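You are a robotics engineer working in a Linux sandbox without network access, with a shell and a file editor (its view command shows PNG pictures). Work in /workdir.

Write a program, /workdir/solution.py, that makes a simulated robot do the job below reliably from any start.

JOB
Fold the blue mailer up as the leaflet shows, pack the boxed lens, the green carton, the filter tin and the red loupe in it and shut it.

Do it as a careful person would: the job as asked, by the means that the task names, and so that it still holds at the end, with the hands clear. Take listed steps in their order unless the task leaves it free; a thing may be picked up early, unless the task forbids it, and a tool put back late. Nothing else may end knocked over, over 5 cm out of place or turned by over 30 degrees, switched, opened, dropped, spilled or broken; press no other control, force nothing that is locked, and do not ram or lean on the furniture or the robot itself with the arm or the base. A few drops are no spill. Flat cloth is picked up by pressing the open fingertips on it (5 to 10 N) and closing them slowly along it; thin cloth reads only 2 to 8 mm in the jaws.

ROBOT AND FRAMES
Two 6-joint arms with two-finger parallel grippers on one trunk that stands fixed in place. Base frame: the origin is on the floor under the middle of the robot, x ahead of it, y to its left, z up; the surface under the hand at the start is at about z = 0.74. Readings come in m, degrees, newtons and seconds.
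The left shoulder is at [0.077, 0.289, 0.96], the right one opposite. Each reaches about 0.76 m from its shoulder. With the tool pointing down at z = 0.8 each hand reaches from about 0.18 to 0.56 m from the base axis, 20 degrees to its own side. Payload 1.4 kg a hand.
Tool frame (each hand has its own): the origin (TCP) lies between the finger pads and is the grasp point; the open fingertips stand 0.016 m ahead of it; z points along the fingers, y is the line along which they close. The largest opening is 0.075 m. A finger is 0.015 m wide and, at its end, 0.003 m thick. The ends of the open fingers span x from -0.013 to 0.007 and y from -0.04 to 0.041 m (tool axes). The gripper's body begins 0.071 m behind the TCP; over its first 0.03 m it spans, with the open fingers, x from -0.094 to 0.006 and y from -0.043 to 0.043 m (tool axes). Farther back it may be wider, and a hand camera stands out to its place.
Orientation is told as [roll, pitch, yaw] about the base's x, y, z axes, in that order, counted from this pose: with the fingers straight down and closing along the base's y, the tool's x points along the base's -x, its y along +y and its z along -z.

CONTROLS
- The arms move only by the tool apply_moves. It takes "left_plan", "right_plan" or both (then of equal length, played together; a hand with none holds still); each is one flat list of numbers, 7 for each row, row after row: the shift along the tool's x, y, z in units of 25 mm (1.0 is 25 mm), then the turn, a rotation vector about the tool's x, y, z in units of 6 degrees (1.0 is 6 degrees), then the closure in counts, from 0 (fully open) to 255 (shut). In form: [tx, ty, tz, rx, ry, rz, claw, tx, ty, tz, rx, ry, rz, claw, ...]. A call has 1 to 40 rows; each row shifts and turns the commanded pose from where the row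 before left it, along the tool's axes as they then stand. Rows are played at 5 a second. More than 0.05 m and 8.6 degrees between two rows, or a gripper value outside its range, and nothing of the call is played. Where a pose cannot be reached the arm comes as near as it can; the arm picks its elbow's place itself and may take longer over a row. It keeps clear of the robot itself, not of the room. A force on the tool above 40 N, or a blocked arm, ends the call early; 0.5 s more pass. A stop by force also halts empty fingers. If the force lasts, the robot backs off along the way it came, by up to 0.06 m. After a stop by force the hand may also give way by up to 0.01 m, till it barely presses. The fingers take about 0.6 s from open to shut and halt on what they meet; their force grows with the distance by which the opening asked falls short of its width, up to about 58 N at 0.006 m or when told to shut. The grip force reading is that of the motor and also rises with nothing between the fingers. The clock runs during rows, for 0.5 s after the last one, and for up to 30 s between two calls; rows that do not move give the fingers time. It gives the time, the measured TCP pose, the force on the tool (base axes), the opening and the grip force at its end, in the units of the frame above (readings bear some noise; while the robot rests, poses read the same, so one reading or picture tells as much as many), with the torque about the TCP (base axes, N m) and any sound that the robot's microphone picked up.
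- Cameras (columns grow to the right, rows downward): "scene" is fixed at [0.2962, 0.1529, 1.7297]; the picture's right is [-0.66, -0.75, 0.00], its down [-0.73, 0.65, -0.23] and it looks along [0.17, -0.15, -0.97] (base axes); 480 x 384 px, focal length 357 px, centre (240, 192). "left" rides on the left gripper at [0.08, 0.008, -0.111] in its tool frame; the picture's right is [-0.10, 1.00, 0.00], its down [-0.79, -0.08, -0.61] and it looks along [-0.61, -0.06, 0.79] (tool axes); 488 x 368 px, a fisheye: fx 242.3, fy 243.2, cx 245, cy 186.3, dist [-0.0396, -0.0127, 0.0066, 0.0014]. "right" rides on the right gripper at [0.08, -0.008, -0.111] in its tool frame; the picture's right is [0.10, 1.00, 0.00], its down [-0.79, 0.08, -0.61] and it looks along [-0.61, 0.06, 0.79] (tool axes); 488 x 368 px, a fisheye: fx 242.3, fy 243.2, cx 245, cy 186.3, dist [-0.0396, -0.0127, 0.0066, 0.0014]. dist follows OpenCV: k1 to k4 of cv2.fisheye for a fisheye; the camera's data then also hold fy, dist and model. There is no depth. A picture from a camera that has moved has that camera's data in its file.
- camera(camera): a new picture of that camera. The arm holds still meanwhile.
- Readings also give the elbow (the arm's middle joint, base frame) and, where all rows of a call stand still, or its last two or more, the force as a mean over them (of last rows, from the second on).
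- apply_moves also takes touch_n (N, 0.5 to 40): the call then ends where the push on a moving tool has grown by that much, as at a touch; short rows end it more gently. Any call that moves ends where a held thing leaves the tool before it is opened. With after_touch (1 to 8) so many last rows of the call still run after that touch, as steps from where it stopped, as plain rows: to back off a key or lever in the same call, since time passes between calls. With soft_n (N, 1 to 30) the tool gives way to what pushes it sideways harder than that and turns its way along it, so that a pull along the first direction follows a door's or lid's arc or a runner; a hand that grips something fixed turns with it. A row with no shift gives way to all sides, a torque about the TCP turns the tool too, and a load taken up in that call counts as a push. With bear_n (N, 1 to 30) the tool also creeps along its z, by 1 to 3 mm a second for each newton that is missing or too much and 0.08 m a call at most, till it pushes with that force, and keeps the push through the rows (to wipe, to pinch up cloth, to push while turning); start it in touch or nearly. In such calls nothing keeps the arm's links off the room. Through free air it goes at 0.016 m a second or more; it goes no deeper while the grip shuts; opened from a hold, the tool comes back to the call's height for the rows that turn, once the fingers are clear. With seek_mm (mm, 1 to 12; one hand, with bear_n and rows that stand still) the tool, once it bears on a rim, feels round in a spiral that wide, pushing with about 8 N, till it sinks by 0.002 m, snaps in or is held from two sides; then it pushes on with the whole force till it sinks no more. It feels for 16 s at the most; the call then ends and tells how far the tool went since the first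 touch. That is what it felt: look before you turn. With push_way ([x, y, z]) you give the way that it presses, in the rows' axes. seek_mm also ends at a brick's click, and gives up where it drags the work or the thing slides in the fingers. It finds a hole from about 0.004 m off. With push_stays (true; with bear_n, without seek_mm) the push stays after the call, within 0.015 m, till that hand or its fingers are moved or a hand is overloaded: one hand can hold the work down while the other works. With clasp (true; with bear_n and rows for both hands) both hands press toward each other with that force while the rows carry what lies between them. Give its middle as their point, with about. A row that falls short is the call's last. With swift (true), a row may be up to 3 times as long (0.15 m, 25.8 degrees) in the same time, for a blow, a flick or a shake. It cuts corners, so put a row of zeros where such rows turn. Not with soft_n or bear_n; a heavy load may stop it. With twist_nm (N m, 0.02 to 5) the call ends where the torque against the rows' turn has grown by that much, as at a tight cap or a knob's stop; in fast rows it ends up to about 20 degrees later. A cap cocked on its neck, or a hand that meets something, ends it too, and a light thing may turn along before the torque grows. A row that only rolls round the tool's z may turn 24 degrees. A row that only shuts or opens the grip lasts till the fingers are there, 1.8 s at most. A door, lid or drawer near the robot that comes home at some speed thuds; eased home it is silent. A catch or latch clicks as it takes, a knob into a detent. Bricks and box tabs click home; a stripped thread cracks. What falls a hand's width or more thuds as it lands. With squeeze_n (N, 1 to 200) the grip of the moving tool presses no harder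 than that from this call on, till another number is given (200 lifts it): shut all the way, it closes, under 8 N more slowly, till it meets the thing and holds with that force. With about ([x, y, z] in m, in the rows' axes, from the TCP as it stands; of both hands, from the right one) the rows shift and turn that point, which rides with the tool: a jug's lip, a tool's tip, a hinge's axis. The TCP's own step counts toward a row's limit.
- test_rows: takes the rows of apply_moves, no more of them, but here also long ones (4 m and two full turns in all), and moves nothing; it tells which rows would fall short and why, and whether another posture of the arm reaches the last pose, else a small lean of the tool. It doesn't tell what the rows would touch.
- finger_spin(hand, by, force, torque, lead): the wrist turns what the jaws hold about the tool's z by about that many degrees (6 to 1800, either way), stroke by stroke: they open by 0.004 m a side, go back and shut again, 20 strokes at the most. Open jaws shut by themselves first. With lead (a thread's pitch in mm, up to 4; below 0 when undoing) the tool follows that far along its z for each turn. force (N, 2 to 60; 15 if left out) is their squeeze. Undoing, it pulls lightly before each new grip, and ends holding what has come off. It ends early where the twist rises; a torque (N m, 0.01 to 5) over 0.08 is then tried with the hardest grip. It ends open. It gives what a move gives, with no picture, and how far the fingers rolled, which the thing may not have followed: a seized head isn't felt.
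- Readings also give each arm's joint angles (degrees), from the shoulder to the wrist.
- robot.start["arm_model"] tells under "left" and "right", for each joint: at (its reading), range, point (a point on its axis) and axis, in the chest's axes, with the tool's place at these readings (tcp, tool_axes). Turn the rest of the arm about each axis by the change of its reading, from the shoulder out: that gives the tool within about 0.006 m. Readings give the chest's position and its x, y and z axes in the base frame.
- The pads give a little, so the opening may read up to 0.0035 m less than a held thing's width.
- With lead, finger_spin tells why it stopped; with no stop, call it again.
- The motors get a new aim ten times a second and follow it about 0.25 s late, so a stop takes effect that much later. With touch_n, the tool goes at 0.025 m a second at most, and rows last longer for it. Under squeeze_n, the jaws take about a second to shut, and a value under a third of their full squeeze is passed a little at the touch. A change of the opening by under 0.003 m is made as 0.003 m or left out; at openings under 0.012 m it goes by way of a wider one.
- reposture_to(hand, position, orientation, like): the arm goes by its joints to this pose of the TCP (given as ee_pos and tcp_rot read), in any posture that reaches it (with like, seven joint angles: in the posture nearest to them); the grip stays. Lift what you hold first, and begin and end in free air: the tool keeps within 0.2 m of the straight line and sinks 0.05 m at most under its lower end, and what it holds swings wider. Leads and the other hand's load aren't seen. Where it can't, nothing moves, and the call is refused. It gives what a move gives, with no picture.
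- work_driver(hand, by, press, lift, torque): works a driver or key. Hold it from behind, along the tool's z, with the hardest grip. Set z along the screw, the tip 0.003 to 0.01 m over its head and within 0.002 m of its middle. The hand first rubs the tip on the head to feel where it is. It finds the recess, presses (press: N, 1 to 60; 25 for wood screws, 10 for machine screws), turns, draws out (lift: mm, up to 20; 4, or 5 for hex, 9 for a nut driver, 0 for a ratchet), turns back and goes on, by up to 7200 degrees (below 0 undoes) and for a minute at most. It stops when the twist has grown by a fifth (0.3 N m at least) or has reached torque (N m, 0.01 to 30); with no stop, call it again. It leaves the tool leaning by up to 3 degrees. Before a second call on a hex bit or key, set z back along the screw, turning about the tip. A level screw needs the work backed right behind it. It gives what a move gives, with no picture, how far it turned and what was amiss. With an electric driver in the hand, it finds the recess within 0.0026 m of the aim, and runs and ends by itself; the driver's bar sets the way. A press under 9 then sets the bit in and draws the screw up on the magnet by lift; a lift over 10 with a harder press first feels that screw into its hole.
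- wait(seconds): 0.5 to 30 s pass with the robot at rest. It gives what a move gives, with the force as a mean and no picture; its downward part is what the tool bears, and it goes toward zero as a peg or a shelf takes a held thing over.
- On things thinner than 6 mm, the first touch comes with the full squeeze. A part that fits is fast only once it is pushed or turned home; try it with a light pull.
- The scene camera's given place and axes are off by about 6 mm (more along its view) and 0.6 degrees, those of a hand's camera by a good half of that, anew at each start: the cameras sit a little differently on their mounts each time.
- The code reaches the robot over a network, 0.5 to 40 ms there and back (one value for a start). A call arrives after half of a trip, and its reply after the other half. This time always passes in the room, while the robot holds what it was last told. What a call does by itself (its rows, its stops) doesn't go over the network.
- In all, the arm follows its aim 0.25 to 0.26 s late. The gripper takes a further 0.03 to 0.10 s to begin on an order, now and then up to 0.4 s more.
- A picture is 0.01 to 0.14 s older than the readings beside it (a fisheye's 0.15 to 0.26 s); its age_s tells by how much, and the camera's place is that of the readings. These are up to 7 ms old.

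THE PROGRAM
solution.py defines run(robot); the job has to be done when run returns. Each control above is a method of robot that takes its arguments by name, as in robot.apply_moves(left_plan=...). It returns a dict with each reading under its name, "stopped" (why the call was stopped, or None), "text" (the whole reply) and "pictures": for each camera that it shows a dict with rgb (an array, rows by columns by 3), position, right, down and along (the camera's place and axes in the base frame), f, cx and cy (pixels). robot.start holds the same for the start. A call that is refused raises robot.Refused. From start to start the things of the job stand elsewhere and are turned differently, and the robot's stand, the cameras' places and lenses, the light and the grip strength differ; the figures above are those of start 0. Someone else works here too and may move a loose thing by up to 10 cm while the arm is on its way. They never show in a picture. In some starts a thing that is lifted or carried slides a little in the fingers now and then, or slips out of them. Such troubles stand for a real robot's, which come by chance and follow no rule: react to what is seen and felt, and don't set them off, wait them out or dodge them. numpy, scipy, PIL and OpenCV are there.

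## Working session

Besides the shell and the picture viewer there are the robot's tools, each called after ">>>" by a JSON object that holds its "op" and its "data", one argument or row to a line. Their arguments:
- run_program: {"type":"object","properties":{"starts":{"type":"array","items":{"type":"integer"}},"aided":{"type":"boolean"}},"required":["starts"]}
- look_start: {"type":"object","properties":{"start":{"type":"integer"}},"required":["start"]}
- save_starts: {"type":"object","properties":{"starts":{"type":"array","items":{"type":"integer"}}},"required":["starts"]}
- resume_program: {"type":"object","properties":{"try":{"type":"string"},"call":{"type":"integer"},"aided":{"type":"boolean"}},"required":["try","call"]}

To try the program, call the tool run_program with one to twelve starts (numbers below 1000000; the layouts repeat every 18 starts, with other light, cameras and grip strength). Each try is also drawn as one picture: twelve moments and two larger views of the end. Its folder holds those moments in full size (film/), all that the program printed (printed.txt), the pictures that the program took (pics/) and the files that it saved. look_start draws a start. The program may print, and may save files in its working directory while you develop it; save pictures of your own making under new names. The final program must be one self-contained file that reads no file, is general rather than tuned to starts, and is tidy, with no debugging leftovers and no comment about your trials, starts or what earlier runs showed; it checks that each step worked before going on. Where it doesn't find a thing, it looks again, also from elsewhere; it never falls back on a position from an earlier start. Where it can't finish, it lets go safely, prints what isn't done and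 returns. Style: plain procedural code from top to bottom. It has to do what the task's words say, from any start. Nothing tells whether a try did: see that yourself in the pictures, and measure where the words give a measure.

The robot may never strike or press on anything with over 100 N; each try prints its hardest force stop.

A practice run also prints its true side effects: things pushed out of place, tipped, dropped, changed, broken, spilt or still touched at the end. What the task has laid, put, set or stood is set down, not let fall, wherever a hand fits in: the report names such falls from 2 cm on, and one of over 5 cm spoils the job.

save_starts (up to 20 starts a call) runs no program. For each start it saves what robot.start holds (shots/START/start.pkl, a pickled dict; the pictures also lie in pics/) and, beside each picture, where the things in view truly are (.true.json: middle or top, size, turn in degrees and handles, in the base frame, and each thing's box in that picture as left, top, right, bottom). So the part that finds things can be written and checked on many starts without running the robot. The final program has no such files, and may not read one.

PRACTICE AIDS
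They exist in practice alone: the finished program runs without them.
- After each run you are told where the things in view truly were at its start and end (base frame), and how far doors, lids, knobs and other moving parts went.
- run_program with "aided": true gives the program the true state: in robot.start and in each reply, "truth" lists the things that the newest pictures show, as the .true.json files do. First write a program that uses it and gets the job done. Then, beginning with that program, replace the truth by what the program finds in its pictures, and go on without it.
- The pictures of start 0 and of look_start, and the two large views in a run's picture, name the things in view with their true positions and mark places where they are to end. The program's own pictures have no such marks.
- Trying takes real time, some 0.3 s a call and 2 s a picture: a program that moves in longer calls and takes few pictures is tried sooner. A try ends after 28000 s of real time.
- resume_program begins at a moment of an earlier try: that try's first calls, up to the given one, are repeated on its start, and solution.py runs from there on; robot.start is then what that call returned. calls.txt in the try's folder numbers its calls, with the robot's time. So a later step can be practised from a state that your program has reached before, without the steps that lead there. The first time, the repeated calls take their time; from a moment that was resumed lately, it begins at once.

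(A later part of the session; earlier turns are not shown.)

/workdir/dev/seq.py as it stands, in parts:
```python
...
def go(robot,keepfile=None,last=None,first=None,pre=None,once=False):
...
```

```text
truly, at the end (base frame, m): blue mailer middle [0.4, 0.004, 0.741], turned -90.0 degrees; boxed lens middle [0.397, 0.396, 0.753], turned -31.0 degrees; blue mailer inside top [0.404, 0.004, 0.743], turned -90.0 degrees; green carton middle [0.58, 0.395, 0.751], turned 58.0 degrees; filter tin middle [0.574, -0.407, 0.75], turned -22.0 degrees; red loupe middle [0.388, -0.402, 0.754], turned 90.0 degrees; blue mailer right back ear middle [0.433, -0.086, 0.769], turned to 89.6 degrees (shut 90.0, open 0.0); blue mailer right outer wall middle [0.4, -0.089, 0.771], turned to 89.9 degrees (shut 90.0, open 0.0); blue mailer right inner wall middle [0.4, -0.082, 0.773], turned to 109.5 degrees (shut 90.0, open 0.0); blue mailer left lid wing middle [0.46, 0.108, 0.858], turned to -0.9 degrees (shut 90.0, open 0.0); blue mailer right wall top middle [0.4, -0.086, 0.801], turned to 69.3 degrees (shut 90.0, open 0.0); blue mailer right front ear middle [0.364, -0.086, 0.772], turned to 89.6 degrees (shut 90.0, open 0.0); blue mailer lid middle [0.459, 0.004, 0.857], turned to 0.3 degrees (shut 90.0, open 0.0); blue mailer left back ear middle [0.459, 0.12, 0.769], turned to 0.2 degrees (shut 90.0, open 0.0); blue mailer back wall middle [0.459, 0.004, 0.771], turned to 89.5 degrees (shut 90.0, open 0.0); blue mailer right lid wing middle [0.459, -0.099, 0.858], turned to 0.1 degrees (shut 90.0, open 0.0)
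truly, parts that move: blue mailer right inner wall turns from 90 (shut) to 0 (open) degrees: 0 at the start, -0.2 to 109.5 on the way, 109.5 at the end; blue mailer right wall top turns from 90 (shut) to 0 (open) degrees: 0 at the start, -0.3 to 98.1 on the way, 69.3 at the end; blue mailer right outer wall turns from 90 (shut) to 0 (open) degrees: -0 at the start, -0.2 to 91 on the way, 89.9 at the end; blue mailer right front ear turns from 90 (shut) to 0 (open) degrees: -0 at the start, -51.3 to 169.9 on the way, 89.6 at the end; blue mailer right back ear turns from 90 (shut) to 0 (open) degrees: 0 at the start, 0 to 172 on the way, 89.6 at the end; blue mailer left inner wall turns from 90 (shut) to 0 (open) degrees: 0 at the start, 0 to 0.6 on the way, 0.6 at the end; blue mailer left front ear turns from 90 (shut) to 0 (open) degrees: -0 at the start, -51.3 to 0.5 on the way, -35.1 at the end; blue mailer left wall top turns from 90 (shut) to 0 (open) degrees: 0 at the start, 0 to 0.9 on the way, 0.8 at the end

start 70: the program ran to its end; ended at 1147 s after 500 calls; force stops 0; side effects: mailer lid is still touched; mailer left dust is still touched; mailer right side is still touched; mailer right inner is still touched; picture: runs/127_start70/film.png
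truly, at the start (base frame, m): blue mailer middle [0.458, -0.103, 0.741], turned -117.0 degrees; boxed lens middle [0.385, 0.156, 0.753], turned -27.0 degrees; blue mailer inside top [0.462, -0.105, 0.743], turned -117.0 degrees; green carton middle [0.488, 0.23, 0.751], turned -111.0 degrees; filter tin middle [0.571, -0.542, 0.75], turned -114.0 degrees; red loupe middle [0.411, -0.41, 0.754], turned 66.0 degrees; blue mailer left front ear middle [0.434, 0.04, 0.741], turned to -0.0 degrees (shut 90.0, open 0.0); blue mailer front wall middle [0.38, -0.063, 0.741], turned to 0.0 degrees (shut 90.0, open 0.0); blue mailer right inner wall middle [0.373, -0.269, 0.741], turned to 0.0 degrees (shut 90.0, open 0.0); blue mailer right wall top middle [0.387, -0.241, 0.741], turned to 0.0 degrees (shut 90.0, open 0.0); blue mailer right front ear middle [0.328, -0.166, 0.741], turned to -0.0 degrees (shut 90.0, open 0.0); blue mailer right outer wall middle [0.402, -0.212, 0.741], turned to -0.0 degrees (shut 90.0, open 0.0); blue mailer left outer wall middle [0.514, 0.006, 0.741], turned to -0.0 degrees (shut 90.0, open 0.0); blue mailer left wall top middle [0.529, 0.035, 0.741], turned to 0.0 degrees (shut 90.0, open 0.0); blue mailer left inner wall middle [0.544, 0.063, 0.741], turned to 0.0 degrees (shut 90.0, open 0.0); blue mailer right back ear middle [0.482, -0.246, 0.741], turned to 0.0 degrees (shut 90.0, open 0.0)
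truly, at the end (base frame, m): blue mailer middle [0.395, 0.011, 0.742], turned -90.0 degrees; boxed lens middle [0.39, 0.401, 0.753], turned -30.0 degrees; blue mailer inside top [0.399, 0.011, 0.743], turned -90.0 degrees; green carton middle [0.57, 0.397, 0.751], turned -60.0 degrees; filter tin middle [0.571, -0.542, 0.75], turned -114.0 degrees; red loupe middle [0.411, -0.41, 0.754], turned 66.0 degrees; blue mailer right back ear middle [0.429, -0.079, 0.77], turned to 89.5 degrees (shut 90.0, open 0.0); blue mailer right inner wall middle [0.395, -0.076, 0.772], turned to 99.4 degrees (shut 90.0, open 0.0); blue mailer right outer wall middle [0.395, -0.083, 0.771], turned to 89.6 degrees (shut 90.0, open 0.0); blue mailer left lid wing middle [0.456, 0.115, 0.858], turned to -0.2 degrees (shut 90.0, open 0.0); blue mailer right wall top middle [0.395, -0.079, 0.8], turned to 81.0 degrees (shut 90.0, open 0.0); blue mailer right front ear middle [0.36, -0.079, 0.771], turned to 89.5 degrees (shut 90.0, open 0.0); blue mailer lid middle [0.457, 0.011, 0.857], turned to 2.5 degrees (shut 90.0, open 0.0); blue mailer left back ear middle [0.454, 0.127, 0.769], turned to 0.0 degrees (shut 90.0, open 0.0); blue mailer right lid wing middle [0.457, -0.092, 0.858], turned to 0.2 degrees (shut 90.0, open 0.0); blue mailer back wall middle [0.455, 0.011, 0.771], turned to 87.3 degrees (shut 90.0, open 0.0)
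truly, parts that move: blue mailer left front ear turns from 90 (shut) to 0 (open) degrees: -0 at the start, -77.6 to 0.1 on the way, -37.4 at the end; blue mailer front wall turns from 90 (shut) to 0 (open) degrees: 0 at the start, 0 to 161.4 on the way, 86.1 at the end; blue mailer right inner wall turns from 90 (shut) to 0 (open) degrees: 0 at the start, -0.1 to 99.9 on the way, 99.4 at the end; blue mailer right wall top turns from 90 (shut) to 0 (open) degrees: 0 at the start, -0.2 to 99.1 on the way, 81 at the end; blue mailer right front ear turns from 90 (shut) to 0 (open) degrees: -0 at the start, -77.6 to 170.4 on the way, 89.5 at the end; blue mailer right outer wall turns from 90 (shut) to 0 (open) degrees: -0 at the start, -0.6 to 90.7 on the way, 89.6 at the end; blue mailer left outer wall turns from 90 (shut) to 0 (open) degrees: -0 at the start, -0 to 0.7 on the way, 0.4 at the end; blue mailer left wall top turns from 90 (shut) to 0 (open) degrees: 0 at the start, 0 to 0.4 on the way, 0.3 at the end
Trying to clear the boxed lens away: the boxed lens is no longer where it was.

start 71: the program ran to its end; ended at 1327 s after 651 calls; force stops 0; side effects: mailer lid is still touched; mailer right dust is still touched; mailer left side is still touched; mailer left inner is still touched; picture: runs/127_start71/film.png
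truly, at the start (base frame, m): blue mailer middle [0.51, -0.112, 0.741], turned 158.0 degrees; boxed lens middle [0.552, 0.288, 0.753], turned -171.0 degrees; blue mailer inside top [0.509, -0.116, 0.743], turned 158.0 degrees; green carton middle [0.597, 0.107, 0.751], turned -99.0 degrees; filter tin middle [0.416, -0.485, 0.75], turned -173.0 degrees; red loupe middle [0.64, -0.488, 0.754], turned -113.0 degrees; blue mailer right lid wing middle [0.348, -0.235, 0.741], turned to 0.0 degrees (shut 90.0, open 0.0); blue mailer right back ear middle [0.37, -0.148, 0.741], turned to 0.0 degrees (shut 90.0, open 0.0); blue mailer lid middle [0.444, -0.273, 0.741], turned to -0.0 degrees (shut 90.0, open 0.0); blue mailer back wall middle [0.477, -0.194, 0.741], turned to -0.0 degrees (shut 90.0, open 0.0); blue mailer tuck flap middle [0.412, -0.35, 0.741], turned to -0.0 degrees (shut 90.0, open 0.0); blue mailer right outer wall middle [0.397, -0.065, 0.741], turned to -0.0 degrees (shut 90.0, open 0.0); blue mailer right wall top middle [0.367, -0.053, 0.741], turned to -0.0 degrees (shut 90.0, open 0.0); blue mailer right inner wall middle [0.338, -0.041, 0.741], turned to -0.0 degrees (shut 90.0, open 0.0); blue mailer left lid wing middle [0.539, -0.314, 0.741], turned to 0.0 degrees (shut 90.0, open 0.0); blue mailer right front ear middle [0.436, 0.012, 0.741], turned to -0.0 degrees (shut 90.0, open 0.0)
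truly, at the end (base frame, m): blue mailer middle [0.412, -0.006, 0.742], turned -91.0 degrees; boxed lens middle [0.41, 0.398, 0.753], turned -31.0 degrees; blue mailer inside top [0.416, -0.007, 0.743], turned -91.0 degrees; green carton middle [0.584, 0.399, 0.751], turned -121.0 degrees; filter tin middle [0.416, -0.485, 0.75], turned -173.0 degrees; red loupe middle [0.64, -0.488, 0.754], turned -113.0 degrees; blue mailer left back ear middle [0.447, 0.083, 0.77], turned to 89.6 degrees (shut 90.0, open 0.0); blue mailer left inner wall middle [0.414, 0.08, 0.774], turned to 109.4 degrees (shut 90.0, open 0.0); blue mailer left outer wall middle [0.414, 0.087, 0.771], turned to 90.0 degrees (shut 90.0, open 0.0); blue mailer right lid wing middle [0.469, -0.111, 0.858], turned to -0.4 degrees (shut 90.0, open 0.0); blue mailer left wall top middle [0.414, 0.083, 0.801], turned to 70.6 degrees (shut 90.0, open 0.0); blue mailer left front ear middle [0.381, 0.084, 0.77], turned to 89.6 degrees (shut 90.0, open 0.0); blue mailer right wall top middle [0.41, -0.097, 0.8], turned to 83.2 degrees (shut 90.0, open 0.0); blue mailer lid middle [0.471, -0.008, 0.857], turned to 1.7 degrees (shut 90.0, open 0.0); blue mailer left lid wing middle [0.474, 0.095, 0.859], turned to -0.0 degrees (shut 90.0, open 0.0); blue mailer back wall middle [0.472, -0.008, 0.771], turned to 88.9 degrees (shut 90.0, open 0.0)
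truly, parts that move: blue mailer right lid wing turns from 90 (shut) to 0 (open) degrees: 0 at the start, -0.8 to 0.6 on the way, -0.4 at the end; blue mailer right back ear turns from 90 (shut) to 0 (open) degrees: 0 at the start, -0.1 to 172 on the way, 89.5 at the end; blue mailer lid turns from 90 (shut) to 0 (open) degrees: -0 at the start, -0 to 11.2 on the way, 1.7 at the end; blue mailer back wall turns from 90 (shut) to 0 (open) degrees: -0 at the start, -0.3 to 132.2 on the way, 88.9 at the end; blue mailer tuck flap turns from 90 (shut) to 0 (open) degrees: -0 at the start, -0 to 172 on the way, 85.4 at the end; blue mailer right outer wall turns from 90 (shut) to 0 (open) degrees: -0 at the start, -1.6 to 90.6 on the way, 89.6 at the end; blue mailer right wall top turns from 90 (shut) to 0 (open) degrees: -0 at the start, -0.1 to 99.1 on the way, 83.2 at the end; blue mailer right inner wall turns from 90 (shut) to 0 (open) degrees: -0 at the start, -0.1 to 109.1 on the way, 96 at the end

start 72: the program ran to its end; ended at 1105 s after 514 calls; force stops 0; side effects: mailer lid is still touched; mailer left dust is still touched; mailer right side is still touched; mailer right inner is still touched; picture: runs/127_start72/film.png
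truly, at the start (base frame, m): blue mailer middle [0.554, -0.024, 0.741], turned 78.0 degrees; boxed lens middle [0.384, 0.222, 0.753], turned -65.0 degrees; blue mailer inside top [0.55, -0.023, 0.743], turned 78.0 degrees; green carton middle [0.519, 0.338, 0.751], turned 26.0 degrees; filter tin middle [0.403, -0.342, 0.75], turned 164.0 degrees; red loupe middle [0.544, -0.312, 0.754], turned -17.0 degrees; blue mailer right lid wing middle [0.402, 0.113, 0.741], turned to 0.0 degrees (shut 90.0, open 0.0); blue mailer right back ear middle [0.492, 0.107, 0.741], turned to 0.0 degrees (shut 90.0, open 0.0); blue mailer tuck flap middle [0.302, 0.028, 0.741], turned to -0.0 degrees (shut 90.0, open 0.0); blue mailer lid middle [0.383, 0.011, 0.741], turned to -0.0 degrees (shut 90.0, open 0.0); blue mailer left lid wing middle [0.361, -0.09, 0.741], turned to 0.0 degrees (shut 90.0, open 0.0); blue mailer back wall middle [0.467, -0.006, 0.741], turned to -0.0 degrees (shut 90.0, open 0.0); blue mailer left back ear middle [0.446, -0.12, 0.741], turned to 0.0 degrees (shut 90.0, open 0.0); blue mailer right wall top middle [0.585, 0.128, 0.741], turned to 0.0 degrees (shut 90.0, open 0.0); blue mailer right outer wall middle [0.578, 0.096, 0.741], turned to -0.0 degrees (shut 90.0, open 0.0); blue mailer right inner wall middle [0.591, 0.159, 0.741], turned to 0.0 degrees (shut 90.0, open 0.0)
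truly, at the end (base frame, m): blue mailer middle [0.385, -0.003, 0.742], turned -90.0 degrees; boxed lens middle [0.389, 0.398, 0.753], turned -31.0 degrees; blue mailer inside top [0.389, -0.003, 0.743], turned -90.0 degrees; green carton middle [0.519, 0.338, 0.751], turned 26.0 degrees; filter tin middle [0.38, -0.409, 0.75], turned -157.0 degrees; red loupe middle [0.554, -0.408, 0.754], turned -109.0 degrees; blue mailer right back ear middle [0.419, -0.093, 0.771], turned to 89.5 degrees (shut 90.0, open 0.0); blue mailer right inner wall middle [0.385, -0.09, 0.772], turned to 100.5 degrees (shut 90.0, open 0.0); blue mailer right outer wall middle [0.385, -0.096, 0.771], turned to 89.7 degrees (shut 90.0, open 0.0); blue mailer left lid wing middle [0.448, 0.1, 0.858], turned to -0.3 degrees (shut 90.0, open 0.0); blue mailer right wall top middle [0.385, -0.093, 0.8], turned to 79.8 degrees (shut 90.0, open 0.0); blue mailer right front ear middle [0.35, -0.093, 0.771], turned to 89.5 degrees (shut 90.0, open 0.0); blue mailer lid middle [0.448, -0.003, 0.857], turned to 4.1 degrees (shut 90.0, open 0.0); blue mailer left back ear middle [0.446, 0.113, 0.769], turned to 0.0 degrees (shut 90.0, open 0.0); blue mailer right lid wing middle [0.447, -0.106, 0.858], turned to 0.1 degrees (shut 90.0, open 0.0); blue mailer back wall middle [0.446, -0.003, 0.771], turned to 86.2 degrees (shut 90.0, open 0.0)
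truly, parts that move: blue mailer right lid wing turns from 90 (shut) to 0 (open) degrees: 0 at the start, 0 to 0.1 on the way, 0.1 at the end; blue mailer right back ear turns from 90 (shut) to 0 (open) degrees: 0 at the start, 0 to 172 on the way, 89.5 at the end; blue mailer tuck flap turns from 90 (shut) to 0 (open) degrees: -0 at the start, -0 to 172 on the way, 85.3 at the end; blue mailer lid turns from 90 (shut) to 0 (open) degrees: -0 at the start, -0.1 to 11.7 on the way, 4.1 at the end; blue mailer left lid wing turns from 90 (shut) to 0 (open) degrees: 0 at the start, -1 to 0.2 on the way, -0.3 at the end; blue mailer back wall turns from 90 (shut) to 0 (open) degrees: -0 at the start, -0.1 to 132.9 on the way, 86.2 at the end; blue mailer left back ear turns from 90 (shut) to 0 (open) degrees: 0 at the start, 0 to 0 on the way, 0 at the end; blue mailer right wall top turns from 90 (shut) to 0 (open) degrees: 0 at the start, 0 to 98.7 on the way, 79.8 at the end
Trying to clear the red loupe away: the right arm was stopped: stopped in row 7 (right hand): the held thing left the tool; the commanded pose is now the measured one.

start 73: the program ran to its end; ended at 1168 s after 515 calls; force stops 0; side effects: mailer lid is still touched; mailer left dust is still touched; mailer right side is still touched; mailer right inner is still touched; picture: runs/127_start73/film.png
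truly, at the start (base frame, m): blue mailer middle [0.426, 0.044, 0.741], turned 145.0 degrees; boxed lens middle [0.304, 0.465, 0.753], turned 174.0 degrees; blue mailer inside top [0.424, 0.041, 0.743], turned 145.0 degrees; green carton middle [0.387, 0.293, 0.751], turned -65.0 degrees; filter tin middle [0.238, -0.251, 0.75], turned 77.0 degrees; red loupe middle [0.368, -0.317, 0.754], turned 46.0 degrees; blue mailer right lid wing middle [0.24, -0.039, 0.741], turned to 0.0 degrees (shut 90.0, open 0.0); blue mailer lid middle [0.325, -0.098, 0.741], turned to -0.0 degrees (shut 90.0, open 0.0); blue mailer right back ear middle [0.281, 0.041, 0.741], turned to 0.0 degrees (shut 90.0, open 0.0); blue mailer back wall middle [0.375, -0.028, 0.741], turned to -0.0 degrees (shut 90.0, open 0.0); blue mailer tuck flap middle [0.277, -0.165, 0.741], turned to -0.0 degrees (shut 90.0, open 0.0); blue mailer right inner wall middle [0.274, 0.152, 0.741], turned to 0.0 degrees (shut 90.0, open 0.0); blue mailer right wall top middle [0.3, 0.134, 0.741], turned to 0.0 degrees (shut 90.0, open 0.0); blue mailer right outer wall middle [0.326, 0.115, 0.741], turned to -0.0 degrees (shut 90.0, open 0.0); blue mailer right front ear middle [0.382, 0.182, 0.741], turned to -0.0 degrees (shut 90.0, open 0.0); blue mailer left lid wing middle [0.408, -0.159, 0.741], turned to 0.0 degrees (shut 90.0, open 0.0)
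truly, at the end (base frame, m): blue mailer middle [0.386, 0.002, 0.742], turned -89.0 degrees; boxed lens middle [0.304, 0.465, 0.753], turned 174.0 degrees; blue mailer inside top [0.39, 0.002, 0.743], turned -89.0 degrees; green carton middle [0.467, 0.39, 0.751], turned 28.0 degrees; filter tin middle [0.38, -0.41, 0.75], turned -44.0 degrees; red loupe middle [0.5, -0.41, 0.754], turned 96.0 degrees; blue mailer right back ear middle [0.421, -0.088, 0.77], turned to 89.6 degrees (shut 90.0, open 0.0); blue mailer right inner wall middle [0.388, -0.085, 0.773], turned to 109.5 degrees (shut 90.0, open 0.0); blue mailer right outer wall middle [0.388, -0.092, 0.771], turned to 89.9 degrees (shut 90.0, open 0.0); blue mailer left lid wing middle [0.445, 0.106, 0.859], turned to -0.6 degrees (shut 90.0, open 0.0); blue mailer right wall top middle [0.388, -0.089, 0.801], turned to 70.6 degrees (shut 90.0, open 0.0); blue mailer right front ear middle [0.353, -0.089, 0.771], turned to 89.6 degrees (shut 90.0, open 0.0); blue mailer lid middle [0.447, 0.003, 0.857], turned to -0.6 degrees (shut 90.0, open 0.0); blue mailer left back ear middle [0.443, 0.119, 0.77], turned to -0.1 degrees (shut 90.0, open 0.0); blue mailer right lid wing middle [0.45, -0.101, 0.858], turned to 0.1 degrees (shut 90.0, open 0.0); blue mailer back wall middle [0.445, 0.003, 0.771], turned to 89.1 degrees (shut 90.0, open 0.0)
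truly, parts that move: blue mailer right lid wing turns from 90 (shut) to 0 (open) degrees: 0 at the start, 0 to 0.1 on the way, 0.1 at the end; blue mailer lid turns from 90 (shut) to 0 (open) degrees: -0 at the start, -1.7 to 11.7 on the way, -0.6 at the end; blue mailer right back ear turns from 90 (shut) to 0 (open) degrees: 0 at the start, -0.2 to 172 on the way, 89.6 at the end; blue mailer back wall turns from 90 (shut) to 0 (open) degrees: -0 at the start, -0.1 to 134.1 on the way, 89.1 at the end; blue mailer tuck flap turns from 90 (shut) to 0 (open) degrees: -0 at the start, -0 to 172 on the way, 85.9 at the end; blue mailer right inner wall turns from 90 (shut) to 0 (open) degrees: 0 at the start, -0.2 to 109.7 on the way, 109.5 at the end; blue mailer right wall top turns from 90 (shut) to 0 (open) degrees: 0 at the start, -0.1 to 98.9 on the way, 70.6 at the end; blue mailer right outer wall turns from 90 (shut) to 0 (open) degrees: -0 at the start, -0 to 90.9 on the way, 89.9 at the end
```

```bash
cd /workdir; grep -h "FAIL" runs/127_*/log.txt | cut -c1-200 | head -3; grep -n "send" dev/h.py | cut -c1-200
```

```text
TIP FAIL TypeError send() takes 2 positional arguments but 3 were given | send:109 < send:85 < glide:127 < squeeze:346 < lock_side:356 < close_side:381 < in_the_middle:40 < attempt:23 |  l:[71. 58. 97
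TIP FAIL TypeError send() takes 2 positional arguments but 3 were given | send:109 < send:85 < glide:127 < squeeze:346 < lock_side:353 < close_side:381 < in_the_middle:40 < attempt:23 |  l:[ 69.  64. 
TIP FAIL TypeError send() takes 2 positional arguments but 3 were given | send:109 < send:85 < glide:127 < squeeze:346 < lock_side:356 < close_side:381 < in_the_middle:40 < attempt:23 |  l:[70. 62. 97
74:_send=send
75:def send(hand,path,**k):
85:    return _send(hand,path,**k)
103:    global send
104:    out=[];s0=send
108:        return _send(hand,path,**k)
109:    send=s1
111:    finally: send=s0
```

```bash
cd /workdir && grep -n "snaps" src/*.py dev/*.py
```

```text
src/c_move.py:69:def send(hand, path, snaps=False, **options):
src/c_move.py:72:    With snaps, the card may give way with a jolt. That ends the path, but is no trouble.
src/c_move.py:105:            if hand.load or not (row or snaps):
src/c_move.py:109:            return row and send(hand, path[sources[min(k + int(row[1]) - 1, len(rows) - 1)]:], snaps, **options)
src/f_fold.py:346:        glide(hand, *(palm(*station) for station in stations for _ in range(3)), step=3, snaps=True)
```

```bash
cd /workdir && cat src/c_move.py && cat dev/seq.py
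```

```text
# ---------------------------------------------------------------- moving

FRICTION_BAND = np.array([0.25, 0.7, 0.5, 0.45, 0.45, 0.35])    # degrees that a joint trails its command
PLAY = np.array([0, 0, 0, 0.6, 0.6, 0.6])                        # degrees per N m that the readings miss
GIVE = np.degrees(1 / np.array([75, 75, 75, 11, 11, 10])) + PLAY  # degrees per N m in all
MOST_LEAD = 0.108                                                # a command farther ahead counts as blocked
TIP = np.array([0.004, 0, 0.0135])                               # the shut fingertips in the tool frame
PALM = np.array([0.006, 0, -0.071])                               # the palm's edge on the camera's side
SWEEP = np.array([7, 7, 6, 4, 3, 2])                             # mm that the hand moves for a degree of each joint


def read_pose(hand):
    turn = Rotation.from_euler("xyz", world.reply[hand.name + "_tcp_rot"], degrees=True)
    return np.array(world.reply[hand.name + "_ee_pos"]), turn.as_matrix() @ DOWN


def read_joints(hand):
    return solve(hand.arm, *read_pose(hand), np.array(world.reply[hand.name + "_joint angles"])[JOINTS])[0]


def read_gap(hand):
    return world.reply[hand.name + "_gripper_width"] * 1000


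def wrench(force, lever):
    return np.r_[force, np.cross(lever, force)]


def measured_pose(hand):
    q = read_joints(hand)
    _, R, J, _ = chain(hand.arm, q)
    return true_pose(hand, q + PLAY * (J.T @ wrench(world.reply[hand.name + "_force"], R @ TIP)))


def take_over(hand):
    """Go on from where the readings say that the hand is."""
    hand.sent, hand.q = read_pose(hand), read_joints(hand)
    hand.aim, hand.force, hand.trail = true_pose(hand, hand.q), np.zeros(6), np.zeros(6)


def command(hand):
    """Tell the robot the pose that was last sent outright. Rows are only steps, and one that falls short shifts all after it."""
    p, R = hand.sent
    turn, joints = Rotation.from_matrix(R @ DOWN).as_euler("xyz", degrees=True), world.reply[hand.name + "_joint angles"]
    with suppress(world.robot.Refused):
        world.reply = world.robot.reposture_to(hand=hand.name, position=p.tolist(), orientation=turn.tolist(), like=list(map(float, joints)))


def make_hand(name, side):
    arm = read_arm(world.robot.start, name)
    hand = SimpleNamespace(name=name, letter=name[0].upper(), side=side, arm=arm, true=bent_arm(arm, np.zeros(60)), load=None, holds=None,
                           way_out=[], friction=FRICTION_BAND, level=TABLE + 0.0025)
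    hand.gap = read_gap(hand) / 1000
    take_over(hand)
    return hand


def other(hand):
    return world.hands[-hand.side]


def lead(hand, q, force):
    """How far the joint commands have to lie ahead for the hand to press with this force and torque."""
    J = chain(hand.arm, q)[2]
    ahead = GIVE * (J.T @ force)
    return ahead * MOST_LEAD / max(np.linalg.norm(J[:3] @ np.radians(ahead)), MOST_LEAD)


def send(hand, path, snaps=False, **options):
    """Play a path of true TCP poses, each with an opening and the force that the tips are to press with.

    With snaps, the card may give way with a jolt. That ends the path, but is no trouble.
    """
    rows, sources = [], []
    for index, (p, R, gap, force) in enumerate(path):
        q, miss = true_solve(hand, p, R, hand.q)
        if miss > 0.004:
            break
        hand.trail = np.clip(hand.trail + (q - hand.q) / 0.15, -1, 1)
        hand.q, hand.aim, hand.gap, hand.force = q, (p, R), gap, force
        q = q + lead(hand, q, force) + hand.friction * hand.trail
        first, last = hand.sent, chain(hand.arm, np.clip(q, *(hand.arm.range + [0.5, -0.5]).T))[:2]
        count = steps(first, last, 0.045, 8)
        for k in range(1, count + 1):
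            (p0, R0), hand.sent = hand.sent, between(first, last, k / count)
            rows.append([*(R0.T @ (hand.sent[0] - p0) / 0.025), *(np.degrees(rotvec(R0.T @ hand.sent[1])) / 6),
                         np.clip(255 * (1 - gap * 1000 / OPEN), 0, 255)])
            sources.append(index)
    for k in range(0, len(rows), 40):
        plan = [float(value) for row in rows[k:k + 40] for value in row]
        try:
            world.reply = world.robot.apply_moves(**{hand.name + "_plan": plan}, **options)
        except world.robot.Refused as refusal:
            take_over(hand)
            command(hand)
            raise Trouble(f"the {hand.name} arm refuses to move: {refusal}")
        world.clicks += "click" in world.reply["text"]
        why = world.reply["stopped"]
        if why:                            # a stop makes both arms slack
            partner = other(hand)
            pressing = (*partner.aim, partner.gap, partner.force)
            take_over(hand)
            take_over(partner)
            row = re.search(r"row (\d+).*held thing left", why)      # card that gives way between the fingers also reads so
            if hand.load or not (row or snaps):
                raise Trouble(f"the {hand.name} arm was stopped: {why}")
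            if pressing[3].any():
                glide(partner, pressing)
            return row and send(hand, path[sources[min(k + int(row[1]) - 1, len(rows) - 1)]:], snaps, **options)
        shortfalls = re.findall(r"short by ([\d.]+) m and ([\d.]+) degrees", world.reply["text"])
        if "out of reach" in world.reply["text"] and (not shortfalls or (np.float64(shortfalls) > [0.002, 6]).any()):
            take_over(hand)
            command(hand)
            raise Trouble(f"the {hand.name} arm fell short of a pose")
    if miss > 0.004:
        raise Trouble(f"a pose is out of the {hand.name} arm's reach")


def glide(hand, *marks, step=6, **options):
    """Move in straight lines through the marks, by this many mm a row."""
    path, last = [], (*hand.aim, hand.gap, hand.force)
    for mark in marks:
        count = max(steps(last, mark, step / 1000, 5), int(np.linalg.norm(mark[3] - last[3]) / 3) + 1)
        for share in np.arange(1, count + 1) / count:
            path.append((*between(last, mark, share), *(a + (b - a) * share for a, b in zip(last[2:], mark[2:]))))
        last = mark
    send(hand, path, **options)


def follow(hand, *marks, most=8):
    """Lead the fingertips through the marks. Where they lag, push harder, by up to this many N."""
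    extra = np.zeros(3)
    for p, R, gap, force in marks:
        for _ in range(3):
            glide(hand, (p, R, gap, force + wrench(extra, R @ TIP)))
            place, axes = measured_pose(hand)
            lag, J = p + R @ TIP - place - axes @ TIP, chain(hand.arm, hand.q)[2][:3]
            extra = extra + 0.8 * np.linalg.solve(J * np.radians(GIVE) @ J.T, lag)
            extra *= most / max(np.linalg.norm(extra), most)
            if np.linalg.norm(lag) < 0.004:
                break
        D.fine and note(hand, f'  lag {np.linalg.norm(lag) * 1e3:.0f} x{np.round(box_frame(hand)[1].T @ extra)}', -1)


def obstacles(hand, but=None):
    """What the hand has to keep clear of: the other arm, and points on the card and the things."""
    partner = other(hand)
    points = [item_points(name) for name in world.items if name not in (but, hand.load and hand.load.name)]
    points.append(card_points(world.box) if world.box else np.zeros((1, 3)))
    return arm_balls(partner, partner.q, partner.gap), cKDTree(np.vstack(points))


def clearance(hand, q, gap, around, floor=TABLE + 0.03):
    """The least distance of the arm from the other arm, the trunk, the table, the leaflet, the card and the things."""
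    balls = arm_balls(hand, q, gap)
    held = np.vstack([balls, [*true_pose(hand, q)[0], 0.03]]) if hand.load else balls
    return min(ball_gap(balls, around[0]) - 0.01, trunk_gap(hand, q), (balls[:, 2] - balls[:, 3]).min() - floor,
               (np.maximum(world.far + 0.03 + 0.25 * (balls[:, 2] - TABLE) - balls[:, 0], np.abs(balls[:, 1]) - 0.35) - balls[:, 3]).min(),
               (around[1].query(held[:, :3])[0] - held[:, 3]).min())


def ease(hand, marks, around=None):
    """How well the arm can take these poses: its least room (mm) or twice its least joint margin (degrees)."""
    q, rooms = None, []
    for p, R, gap, force in marks:
        q, miss = true_solve(hand, p, R, q)
        if miss > 0.001:
            return -100
        rooms += [2 * joint_margin(hand.arm, q), 1000 * trunk_gap(hand, q + lead(hand, q, force))]
        rooms += [1000 * clearance(hand, q, gap, around, 0)] if around else []
    return min(rooms)


def joint_line(a, b):
    return np.linspace(a, b, int(np.abs((b - a) / [3, 3, 3, 5, 5, 7]).max()) + 2)[1:]


def find_way(hand, goal, gap, margin):
    """The shortest clear way to these joint angles that leads over some postures scattered round the direct one."""
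    around, chance, count = obstacles(hand), np.random.default_rng(0), 400
    ends = [(q, clearance(hand, q, gap, around) - 0.003) for q in (hand.q, goal)]

    def clear(q):
        wanted = min(margin, *(room + np.abs(q - end).max() * margin / 38 for end, room in ends))
        return clearance(hand, q, gap, around) > wanted

    if all(map(clear, joint_line(hand.q, goal))):
        return joint_line(hand.q, goal)
    scatter = chance.normal(size=(count, 6)) * np.linspace(10, 130, count)[:, None] / SWEEP
    nodes = np.clip(hand.q + chance.random((count, 1)) * (goal - hand.q) + scatter, *(hand.arm.range + [5, -5]).T)
    shifts = [far * Z for far in (0.04, 0.08, 0.13, 0.18, 0.24)] + [far * hand.side * Y for far in (0.08, 0.14, 0.2)]
    beside = [solve(hand.arm, p + shift, R, q)[0] for q, (p, R, _, _) in ((q, chain(hand.arm, q)) for q, _ in ends) for shift in shifts]
    nodes = np.array([hand.q, *filter(clear, [*beside, *nodes]), goal])
    costs = cdist(nodes * SWEEP, nodes * SWEEP) + 20
    if hand.load:       # carry things low
        costs += [5000 * max(true_pose(hand, q)[0][2] - TABLE - 0.12, 0) for q in nodes]
    costs[-1, -1] = 0
    queue, ways = [(0, 0, 0, None)], {}
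    for _ in range(4000):
        if not queue:
            break
        _, cost, node, before = heapq.heappop(queue)
        leg = [] if before is None or node in ways else list(joint_line(nodes[before], nodes[node]))
        if node not in ways and all(map(clear, leg[::3] + leg[1::3] + leg[2::3])):
            ways[node] = ways.get(before, []) + leg
            if node == len(nodes) - 1:
                return ways[node]
            for after in set(range(len(nodes))) - set(ways):
                heapq.heappush(queue, (cost + costs[node, after] + 1.5 * costs[after, -1], cost + costs[node, after], after, node))
    if margin > 0.01:
        return find_way(hand, goal, gap, 0.008)
    raise Trouble(f"no clear way for the {hand.name} arm")


def travel(hand, mark):
    """Move to the mark by the joints, by a detour if the direct way is not clear."""
    goal, miss = true_solve(hand, *mark[:2])
    if miss > 0.002:
        raise Trouble(f"a pose is out of the {hand.name} arm's reach")
    way = find_way(hand, goal, OPEN / 1000 if hand.load else max(hand.gap, mark[2]), 0.025)
    send(hand, [(*true_pose(hand, q), *mark[2:]) for q in way[:-1]] + [mark, mark])
    if steps(read_pose(hand), chain(hand.arm, hand.q), 0.005, 2) > 1:
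        command(hand)
        log('TIP resync', hand.name, round(np.linalg.norm(read_pose(hand)[0] - chain(hand.arm, hand.q)[0]) * 1e3))


def tool_axes(yaw, pitch, roll):
    return rot(Z, yaw) @ rot(Y, roll) @ rot(X, pitch) @ np.array([[0, -1, 0], [-1, 0, 0], [0, 0, -1]])


def own_frame(hand, x=0.0, y=0.0, heading=0.0):
    """A hand's frame on the table: u to its own side, v away from the robot, z up."""
    return np.array([x, y, hand.level]), rot(Z, heading) @ np.c_[hand.side * Y, X, Z]


def box_frame(hand):
    """The hand's frame in the middle of the mailer's base, along its edges."""
    return own_frame(hand, world.box["x"], world.box["y"], wrap(world.box["yaw"], 90))


def mark(hand, place, tool, gap=0, finger=0, force=(0, 0, 0), frame=None, at=TIP):
    """Fingertip place (mm), tool angles (yaw, pitch, roll), opening (mm) and force (N) in the hand's frame.

    At no yaw the fingers' fins point along v and they close along u. Pitch leans the hand toward the robot,
    roll to its own side. The place is that of the outer fingertip (finger 1), the inner one (-1) or their middle.
    """
    origin, axes = frame or box_frame(hand)
    R = tool_axes(*tool)
    p = np.array(place) / 1000 - R @ (TIP - Y * finger * gap / 2000)
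    R = axes @ R @ np.diag([1, -hand.side, 1])
    return origin + axes @ p, R, gap / 1000, wrench(axes @ force, R @ at)


def fingertip(hand, finger=0, frame=None):
    """Where the fingertip is, in mm in the hand's frame."""
    origin, axes = frame or box_frame(hand)
    p, R = measured_pose(hand)
    return axes.T @ (p + R @ (TIP + Y * hand.side * finger * read_gap(hand) / 2000) - origin) * 1000


def shifted(hand, shift=(0, 0, 0), gap=None):
    """The hand's present aim, shifted by these mm in its frame and with no force."""
    gap = hand.gap if gap is None else gap / 1000
    return hand.aim[0] + box_frame(hand)[1] @ shift / 1000, hand.aim[1], gap, np.zeros(6)


def rest(hand):
    if np.linalg.norm(hand.aim[0] - hand.rest[0]) > 0.001:
        travel(hand, (*hand.rest, hand.gap, np.zeros(6)))


def come_out(hand):
    """Go back up the way by which the hand came into the mailer."""
    marks, hand.way_out = hand.way_out, []
    glide(hand, *((p, R, hand.gap, force) for p, R, _, force in marks if p[2] > hand.aim[0][2] + 0.002 or p is marks[-1][0]))


def withdraw():
    """After a trouble: let go of the card, draw both hands back along their fingers and bring them to rest."""
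    hands = sorted(world.hands.values(), key=lambda hand: -np.linalg.norm(hand.aim[0] - hand.rest[0]))
    for hand in hands:
        hand.holds, hand.load = None, hand.load if read_gap(hand) > 17 else None
        with suppress(Trouble):
            if not hand.load:
                glide(hand, *[shifted(hand, gap=min(read_gap(hand) + 18, OPEN))] * 3, squeeze_n=200)
            if hand.way_out:
                come_out(hand)
            elif hand.aim[0][2] < hand.rest[0][2] - 0.02:
                glide(hand, (hand.aim[0] - 0.03 * hand.aim[1][:, 2] + 0.04 * Z, *shifted(hand)[1:]), step=10)
    for hand in hands * 2:
        with suppress(Trouble):
            rest(hand)
exec(open('/workdir/dev/h.py').read())
def tagof(what): return ''.join(w[:5].title() for w in what.replace("'s","").split() if w not in('the','into','away','blue','boxed','green','filter','red'))
def failed(e):
    import traceback
    tb=' < '.join(f'{f.name}:{f.lineno}' for f in traceback.extract_tb(e.__traceback__)[:0:-1])
    msg=f'TIP retry {D.tag} call {D.n}: {e} | {tb}'
    if D.dry: print(msg)
    else: log(msg,*(f"{h.name[0]}:{np.round(fingertip(h))} g{read_gap(h):.0f}" for h in world.hands.values() if world.box),state() if D.truth else '')
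_demand=demand
def demand(c,t): D.dry or _demand(c,t)
_observe,_confirm,_find=observe,confirm,find_item
def observe(*a,**k):
    if not D.dry: return _observe(*a,**k)
def confirm(*a,**k):
    if not D.dry: return _confirm(*a,**k)
def hook(tag): pass
def go(robot,keepfile=None,last=None,first=None,pre=None,once=False):
    with session(robot,keepfile=keepfile) as (L,R):
        vars(world).setdefault('packed',[])
        for h in(L,R): h.letter=h.name[0].upper()
        if world.box: world.box={**dict.fromkeys(PANELS,0),**world.box}
        if pre: pre()
        T=list_steps();tags=[tagof(t[0]) for t in T];i=tags.index(first) if first else tags.index(keepfile[1])+1 if keepfile else 0
        for tag,t in list(zip(tags,T))[i:tags.index(last)+1 if last else None]:
            D.tag=tag;hook(tag)
            if not attempt(t[0],1 if once else t[1],t[2]): log('TIP FAIL',tag);break
            keep(tag)
            if tag[:4] in('Pack','Shut') and D.truth and not D.dry: item_state()
```

```bash
cd /workdir && sed -i 's/len(rows) - 1)\]:\], snaps, \*\*options)/len(rows) - 1)]:], snaps=snaps, **options)/' src/c_move.py && grep -n "snaps=snaps" src/c_move.py; grep "== keep" runs/127_start55/log.txt | tail -4; cat > solution.py <<'E'
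exec(open('/workdir/dev/seq.py').read())
def run(robot): go(robot,('127_start55','CreasRightSide'))
E
sed -n 320,375p src/f_fold.py
```

```text
109:            return row and send(hand, path[sources[min(k + int(row[1]) - 1, len(rows) - 1)]:], snaps=snaps, **options)
TIP == keep TurnMaile call 391 front=85
TIP == keep FoldRightBackEar call 422 back=70 bearR=94 X=393
TIP == keep FoldRightFrontEar call 448 front=86
TIP == keep CreasRightSide call 483 front=86

def roll_side(hand, *stations):
    """Lead the inner fingertip over a side while the outer finger backs its outer wall. A station: place, roll, opening, force."""
    for u, v, z, roll, gap, force in stations:
        glide(hand, mark(hand, (u, v, z), (0, 45 - 0.4 * roll, roll), gap, -1, force))
        note(hand, (u, z), -1)


def fold_top(hand):
    """Fold the narrow top of a side first: the farther it is folded, the more readily the tabs go into their slots."""
    roll_side(hand, (92, -6, 73, 26, 55, (-8, 0, -3)), (89, -4, 73, 26, 55, (-9, 0, -5)), (83, 0, 69, 26, 52, (-6, 0, -8)),
              (78, 0, 61, 26, 45, (-3, 0, -9)), (75, -4, 65, 26, 42, (-1, 0, -2)))


def catch_side(hand):
    """Stand a side up again that has been rolled and has sprung open."""
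    travel(hand, mark(hand, (125, -8, 110), (0, 28, 42), 70, -1))
    roll_side(hand, (112, -8, 80, 42, 70, (0, 0, 0)), (82, -8, 82, 36, 56, (-2, 0, 0)), (64, -10, 72, 28, 48, (-3, 0, 0)))


def lock_side(hand):
    """Pinch the wall, which brings its tabs over their slots, and press on its top with the palm till they click."""
    def palm(z, gap, load=0):
        return mark(hand, (90 - max(gap - 16, 0) / 2, 28, z), (0, 51, 0), gap, force=(0, 1, -load), at=PALM)

    def squeeze(*stations):
        glide(hand, *(palm(*station) for station in stations for _ in range(3)), step=3, snaps=True)
        note(hand, stations[-1], 1)

    follow(hand, palm(24, 30))
    note(hand, 'palm', 1)
    squeeze((23, 22), (23, 17), (23, 12), (23, 6))
    for gap in (9, 9, 10, 8, 9, 11):
        squeeze((19, 18), (18, 15), (18, gap), (18, gap))
        for opening, load in (gap, 1), (14, 1), (gap, 4), (14, 4), (gap, 7), (14, 7), (gap, 11), (14, 10), (gap, 15), (gap, 19):
            if not world.clicks:
                squeeze((12, opening, load))
        glide(hand, palm(12, gap, 3))
        if world.clicks:
            squeeze((12, 14, 3), (12, 14, 16))
            break
    glide(hand, palm(12, 14, 3), *[palm(18, 20)] * 2, *[palm(22, 30)] * 2)
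    glide(hand, shifted(hand, (0, -30, 16)), shifted(hand, (0, -50, 50)), shifted(hand, (20, -65, 90)), step=12)


def close_side(hand):
    """Roll a side over the ears into a double wall, and lock it."""
    outer, top, inner = (panel + hand.letter for panel in ("outer", "top", "inner"))
    if not world.troubled:
        world.clicks = 0
    if not world.clicks:
        hold_lid(other(hand), 2)
        if world.box[top] < 30:
            raise_side(hand)
            fold_top(hand)
        else:
```

>>> {"op": "resume_program", "data": {
  "try": "127_start55",
  "call": 483,
  "aided": true
}}

```text
start 55: the program ran to its end; ended at 1816 s after 307 calls; force stops 0; side effects: none; picture: runs/128_start55/film.png
truly, at the start (base frame, m): blue mailer middle [0.426, 0.044, 0.741], turned 145.0 degrees; boxed lens middle [0.304, 0.465, 0.753], turned 174.0 degrees; blue mailer inside top [0.424, 0.041, 0.743], turned 145.0 degrees; green carton middle [0.387, 0.293, 0.751], turned -65.0 degrees; filter tin middle [0.238, -0.251, 0.75], turned 77.0 degrees; red loupe middle [0.368, -0.317, 0.754], turned 46.0 degrees; blue mailer right front ear middle [0.382, 0.182, 0.741], turned to -0.0 degrees (shut 90.0, open 0.0); blue mailer right outer wall middle [0.326, 0.115, 0.741], turned to -0.0 degrees (shut 90.0, open 0.0); blue mailer right wall top middle [0.3, 0.134, 0.741], turned to 0.0 degrees (shut 90.0, open 0.0); blue mailer right inner wall middle [0.274, 0.152, 0.741], turned to 0.0 degrees (shut 90.0, open 0.0); blue mailer front wall middle [0.477, 0.115, 0.741], turned to 0.0 degrees (shut 90.0, open 0.0); blue mailer lid middle [0.325, -0.098, 0.741], turned to -0.0 degrees (shut 90.0, open 0.0); blue mailer right back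 ear middle [0.281, 0.041, 0.741], turned to 0.0 degrees (shut 90.0, open 0.0); blue mailer tuck flap middle [0.277, -0.165, 0.741], turned to -0.0 degrees (shut 90.0, open 0.0); blue mailer right lid wing middle [0.24, -0.039, 0.741], turned to 0.0 degrees (shut 90.0, open 0.0); blue mailer back wall middle [0.375, -0.028, 0.741], turned to -0.0 degrees (shut 90.0, open 0.0)
truly, at the end (base frame, m): blue mailer middle [0.407, 0.004, 0.741], turned -92.0 degrees; boxed lens middle [0.438, 0.029, 0.756], turned 176.0 degrees; blue mailer inside top [0.411, 0.004, 0.743], turned -92.0 degrees; green carton middle [0.429, -0.024, 0.754], turned -6.0 degrees; filter tin middle [0.381, 0.034, 0.753], turned 16.0 degrees; red loupe middle [0.382, -0.024, 0.757], turned 176.0 degrees; blue mailer left wall top middle [0.411, 0.094, 0.8], turned to 81.7 degrees (shut 90.0, open 0.0); blue mailer left outer wall middle [0.411, 0.097, 0.771], turned to 89.6 degrees (shut 90.0, open 0.0); blue mailer left inner wall middle [0.411, 0.09, 0.772], turned to 97.5 degrees (shut 90.0, open 0.0); blue mailer right wall top middle [0.403, -0.086, 0.8], turned to 89.3 degrees (shut 90.0, open 0.0); blue mailer left lid wing middle [0.41, 0.081, 0.776], turned to 103.3 degrees (shut 90.0, open 0.0); blue mailer right outer wall middle [0.403, -0.089, 0.771], turned to 89.5 degrees (shut 90.0, open 0.0); blue mailer right inner wall middle [0.403, -0.082, 0.771], turned to 90.0 degrees (shut 90.0, open 0.0); blue mailer right lid wing middle [0.403, -0.073, 0.776], turned to 103.1 degrees (shut 90.0, open 0.0); blue mailer front wall middle [0.348, 0.007, 0.77], turned to 89.3 degrees (shut 90.0, open 0.0); blue mailer tuck flap middle [0.353, 0.006, 0.77], turned to 93.9 degrees (shut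 90.0, open 0.0)
truly, parts that move: blue mailer right front ear turns from 90 (shut) to 0 (open) degrees: -0 at the start, -73.8 to 170.4 on the way, 89.5 at the end; blue mailer right outer wall turns from 90 (shut) to 0 (open) degrees: -0 at the start, -0 to 91 on the way, 89.5 at the end; blue mailer right wall top turns from 90 (shut) to 0 (open) degrees: 0 at the start, 0 to 99 on the way, 89.3 at the end; blue mailer right inner wall turns from 90 (shut) to 0 (open) degrees: 0 at the start, 0 to 99.4 on the way, 90 at the end; blue mailer front wall turns from 90 (shut) to 0 (open) degrees: 0 at the start, 0 to 161 on the way, 89.3 at the end; blue mailer lid turns from 90 (shut) to 0 (open) degrees: -0 at the start, -1.2 to 91.1 on the way, 91 at the end; blue mailer right back ear turns from 90 (shut) to 0 (open) degrees: 0 at the start, 0 to 172 on the way, 89.5 at the end; blue mailer tuck flap turns from 90 (shut) to 0 (open) degrees: -0 at the start, -0 to 172 on the way, 93.9 at the end
```

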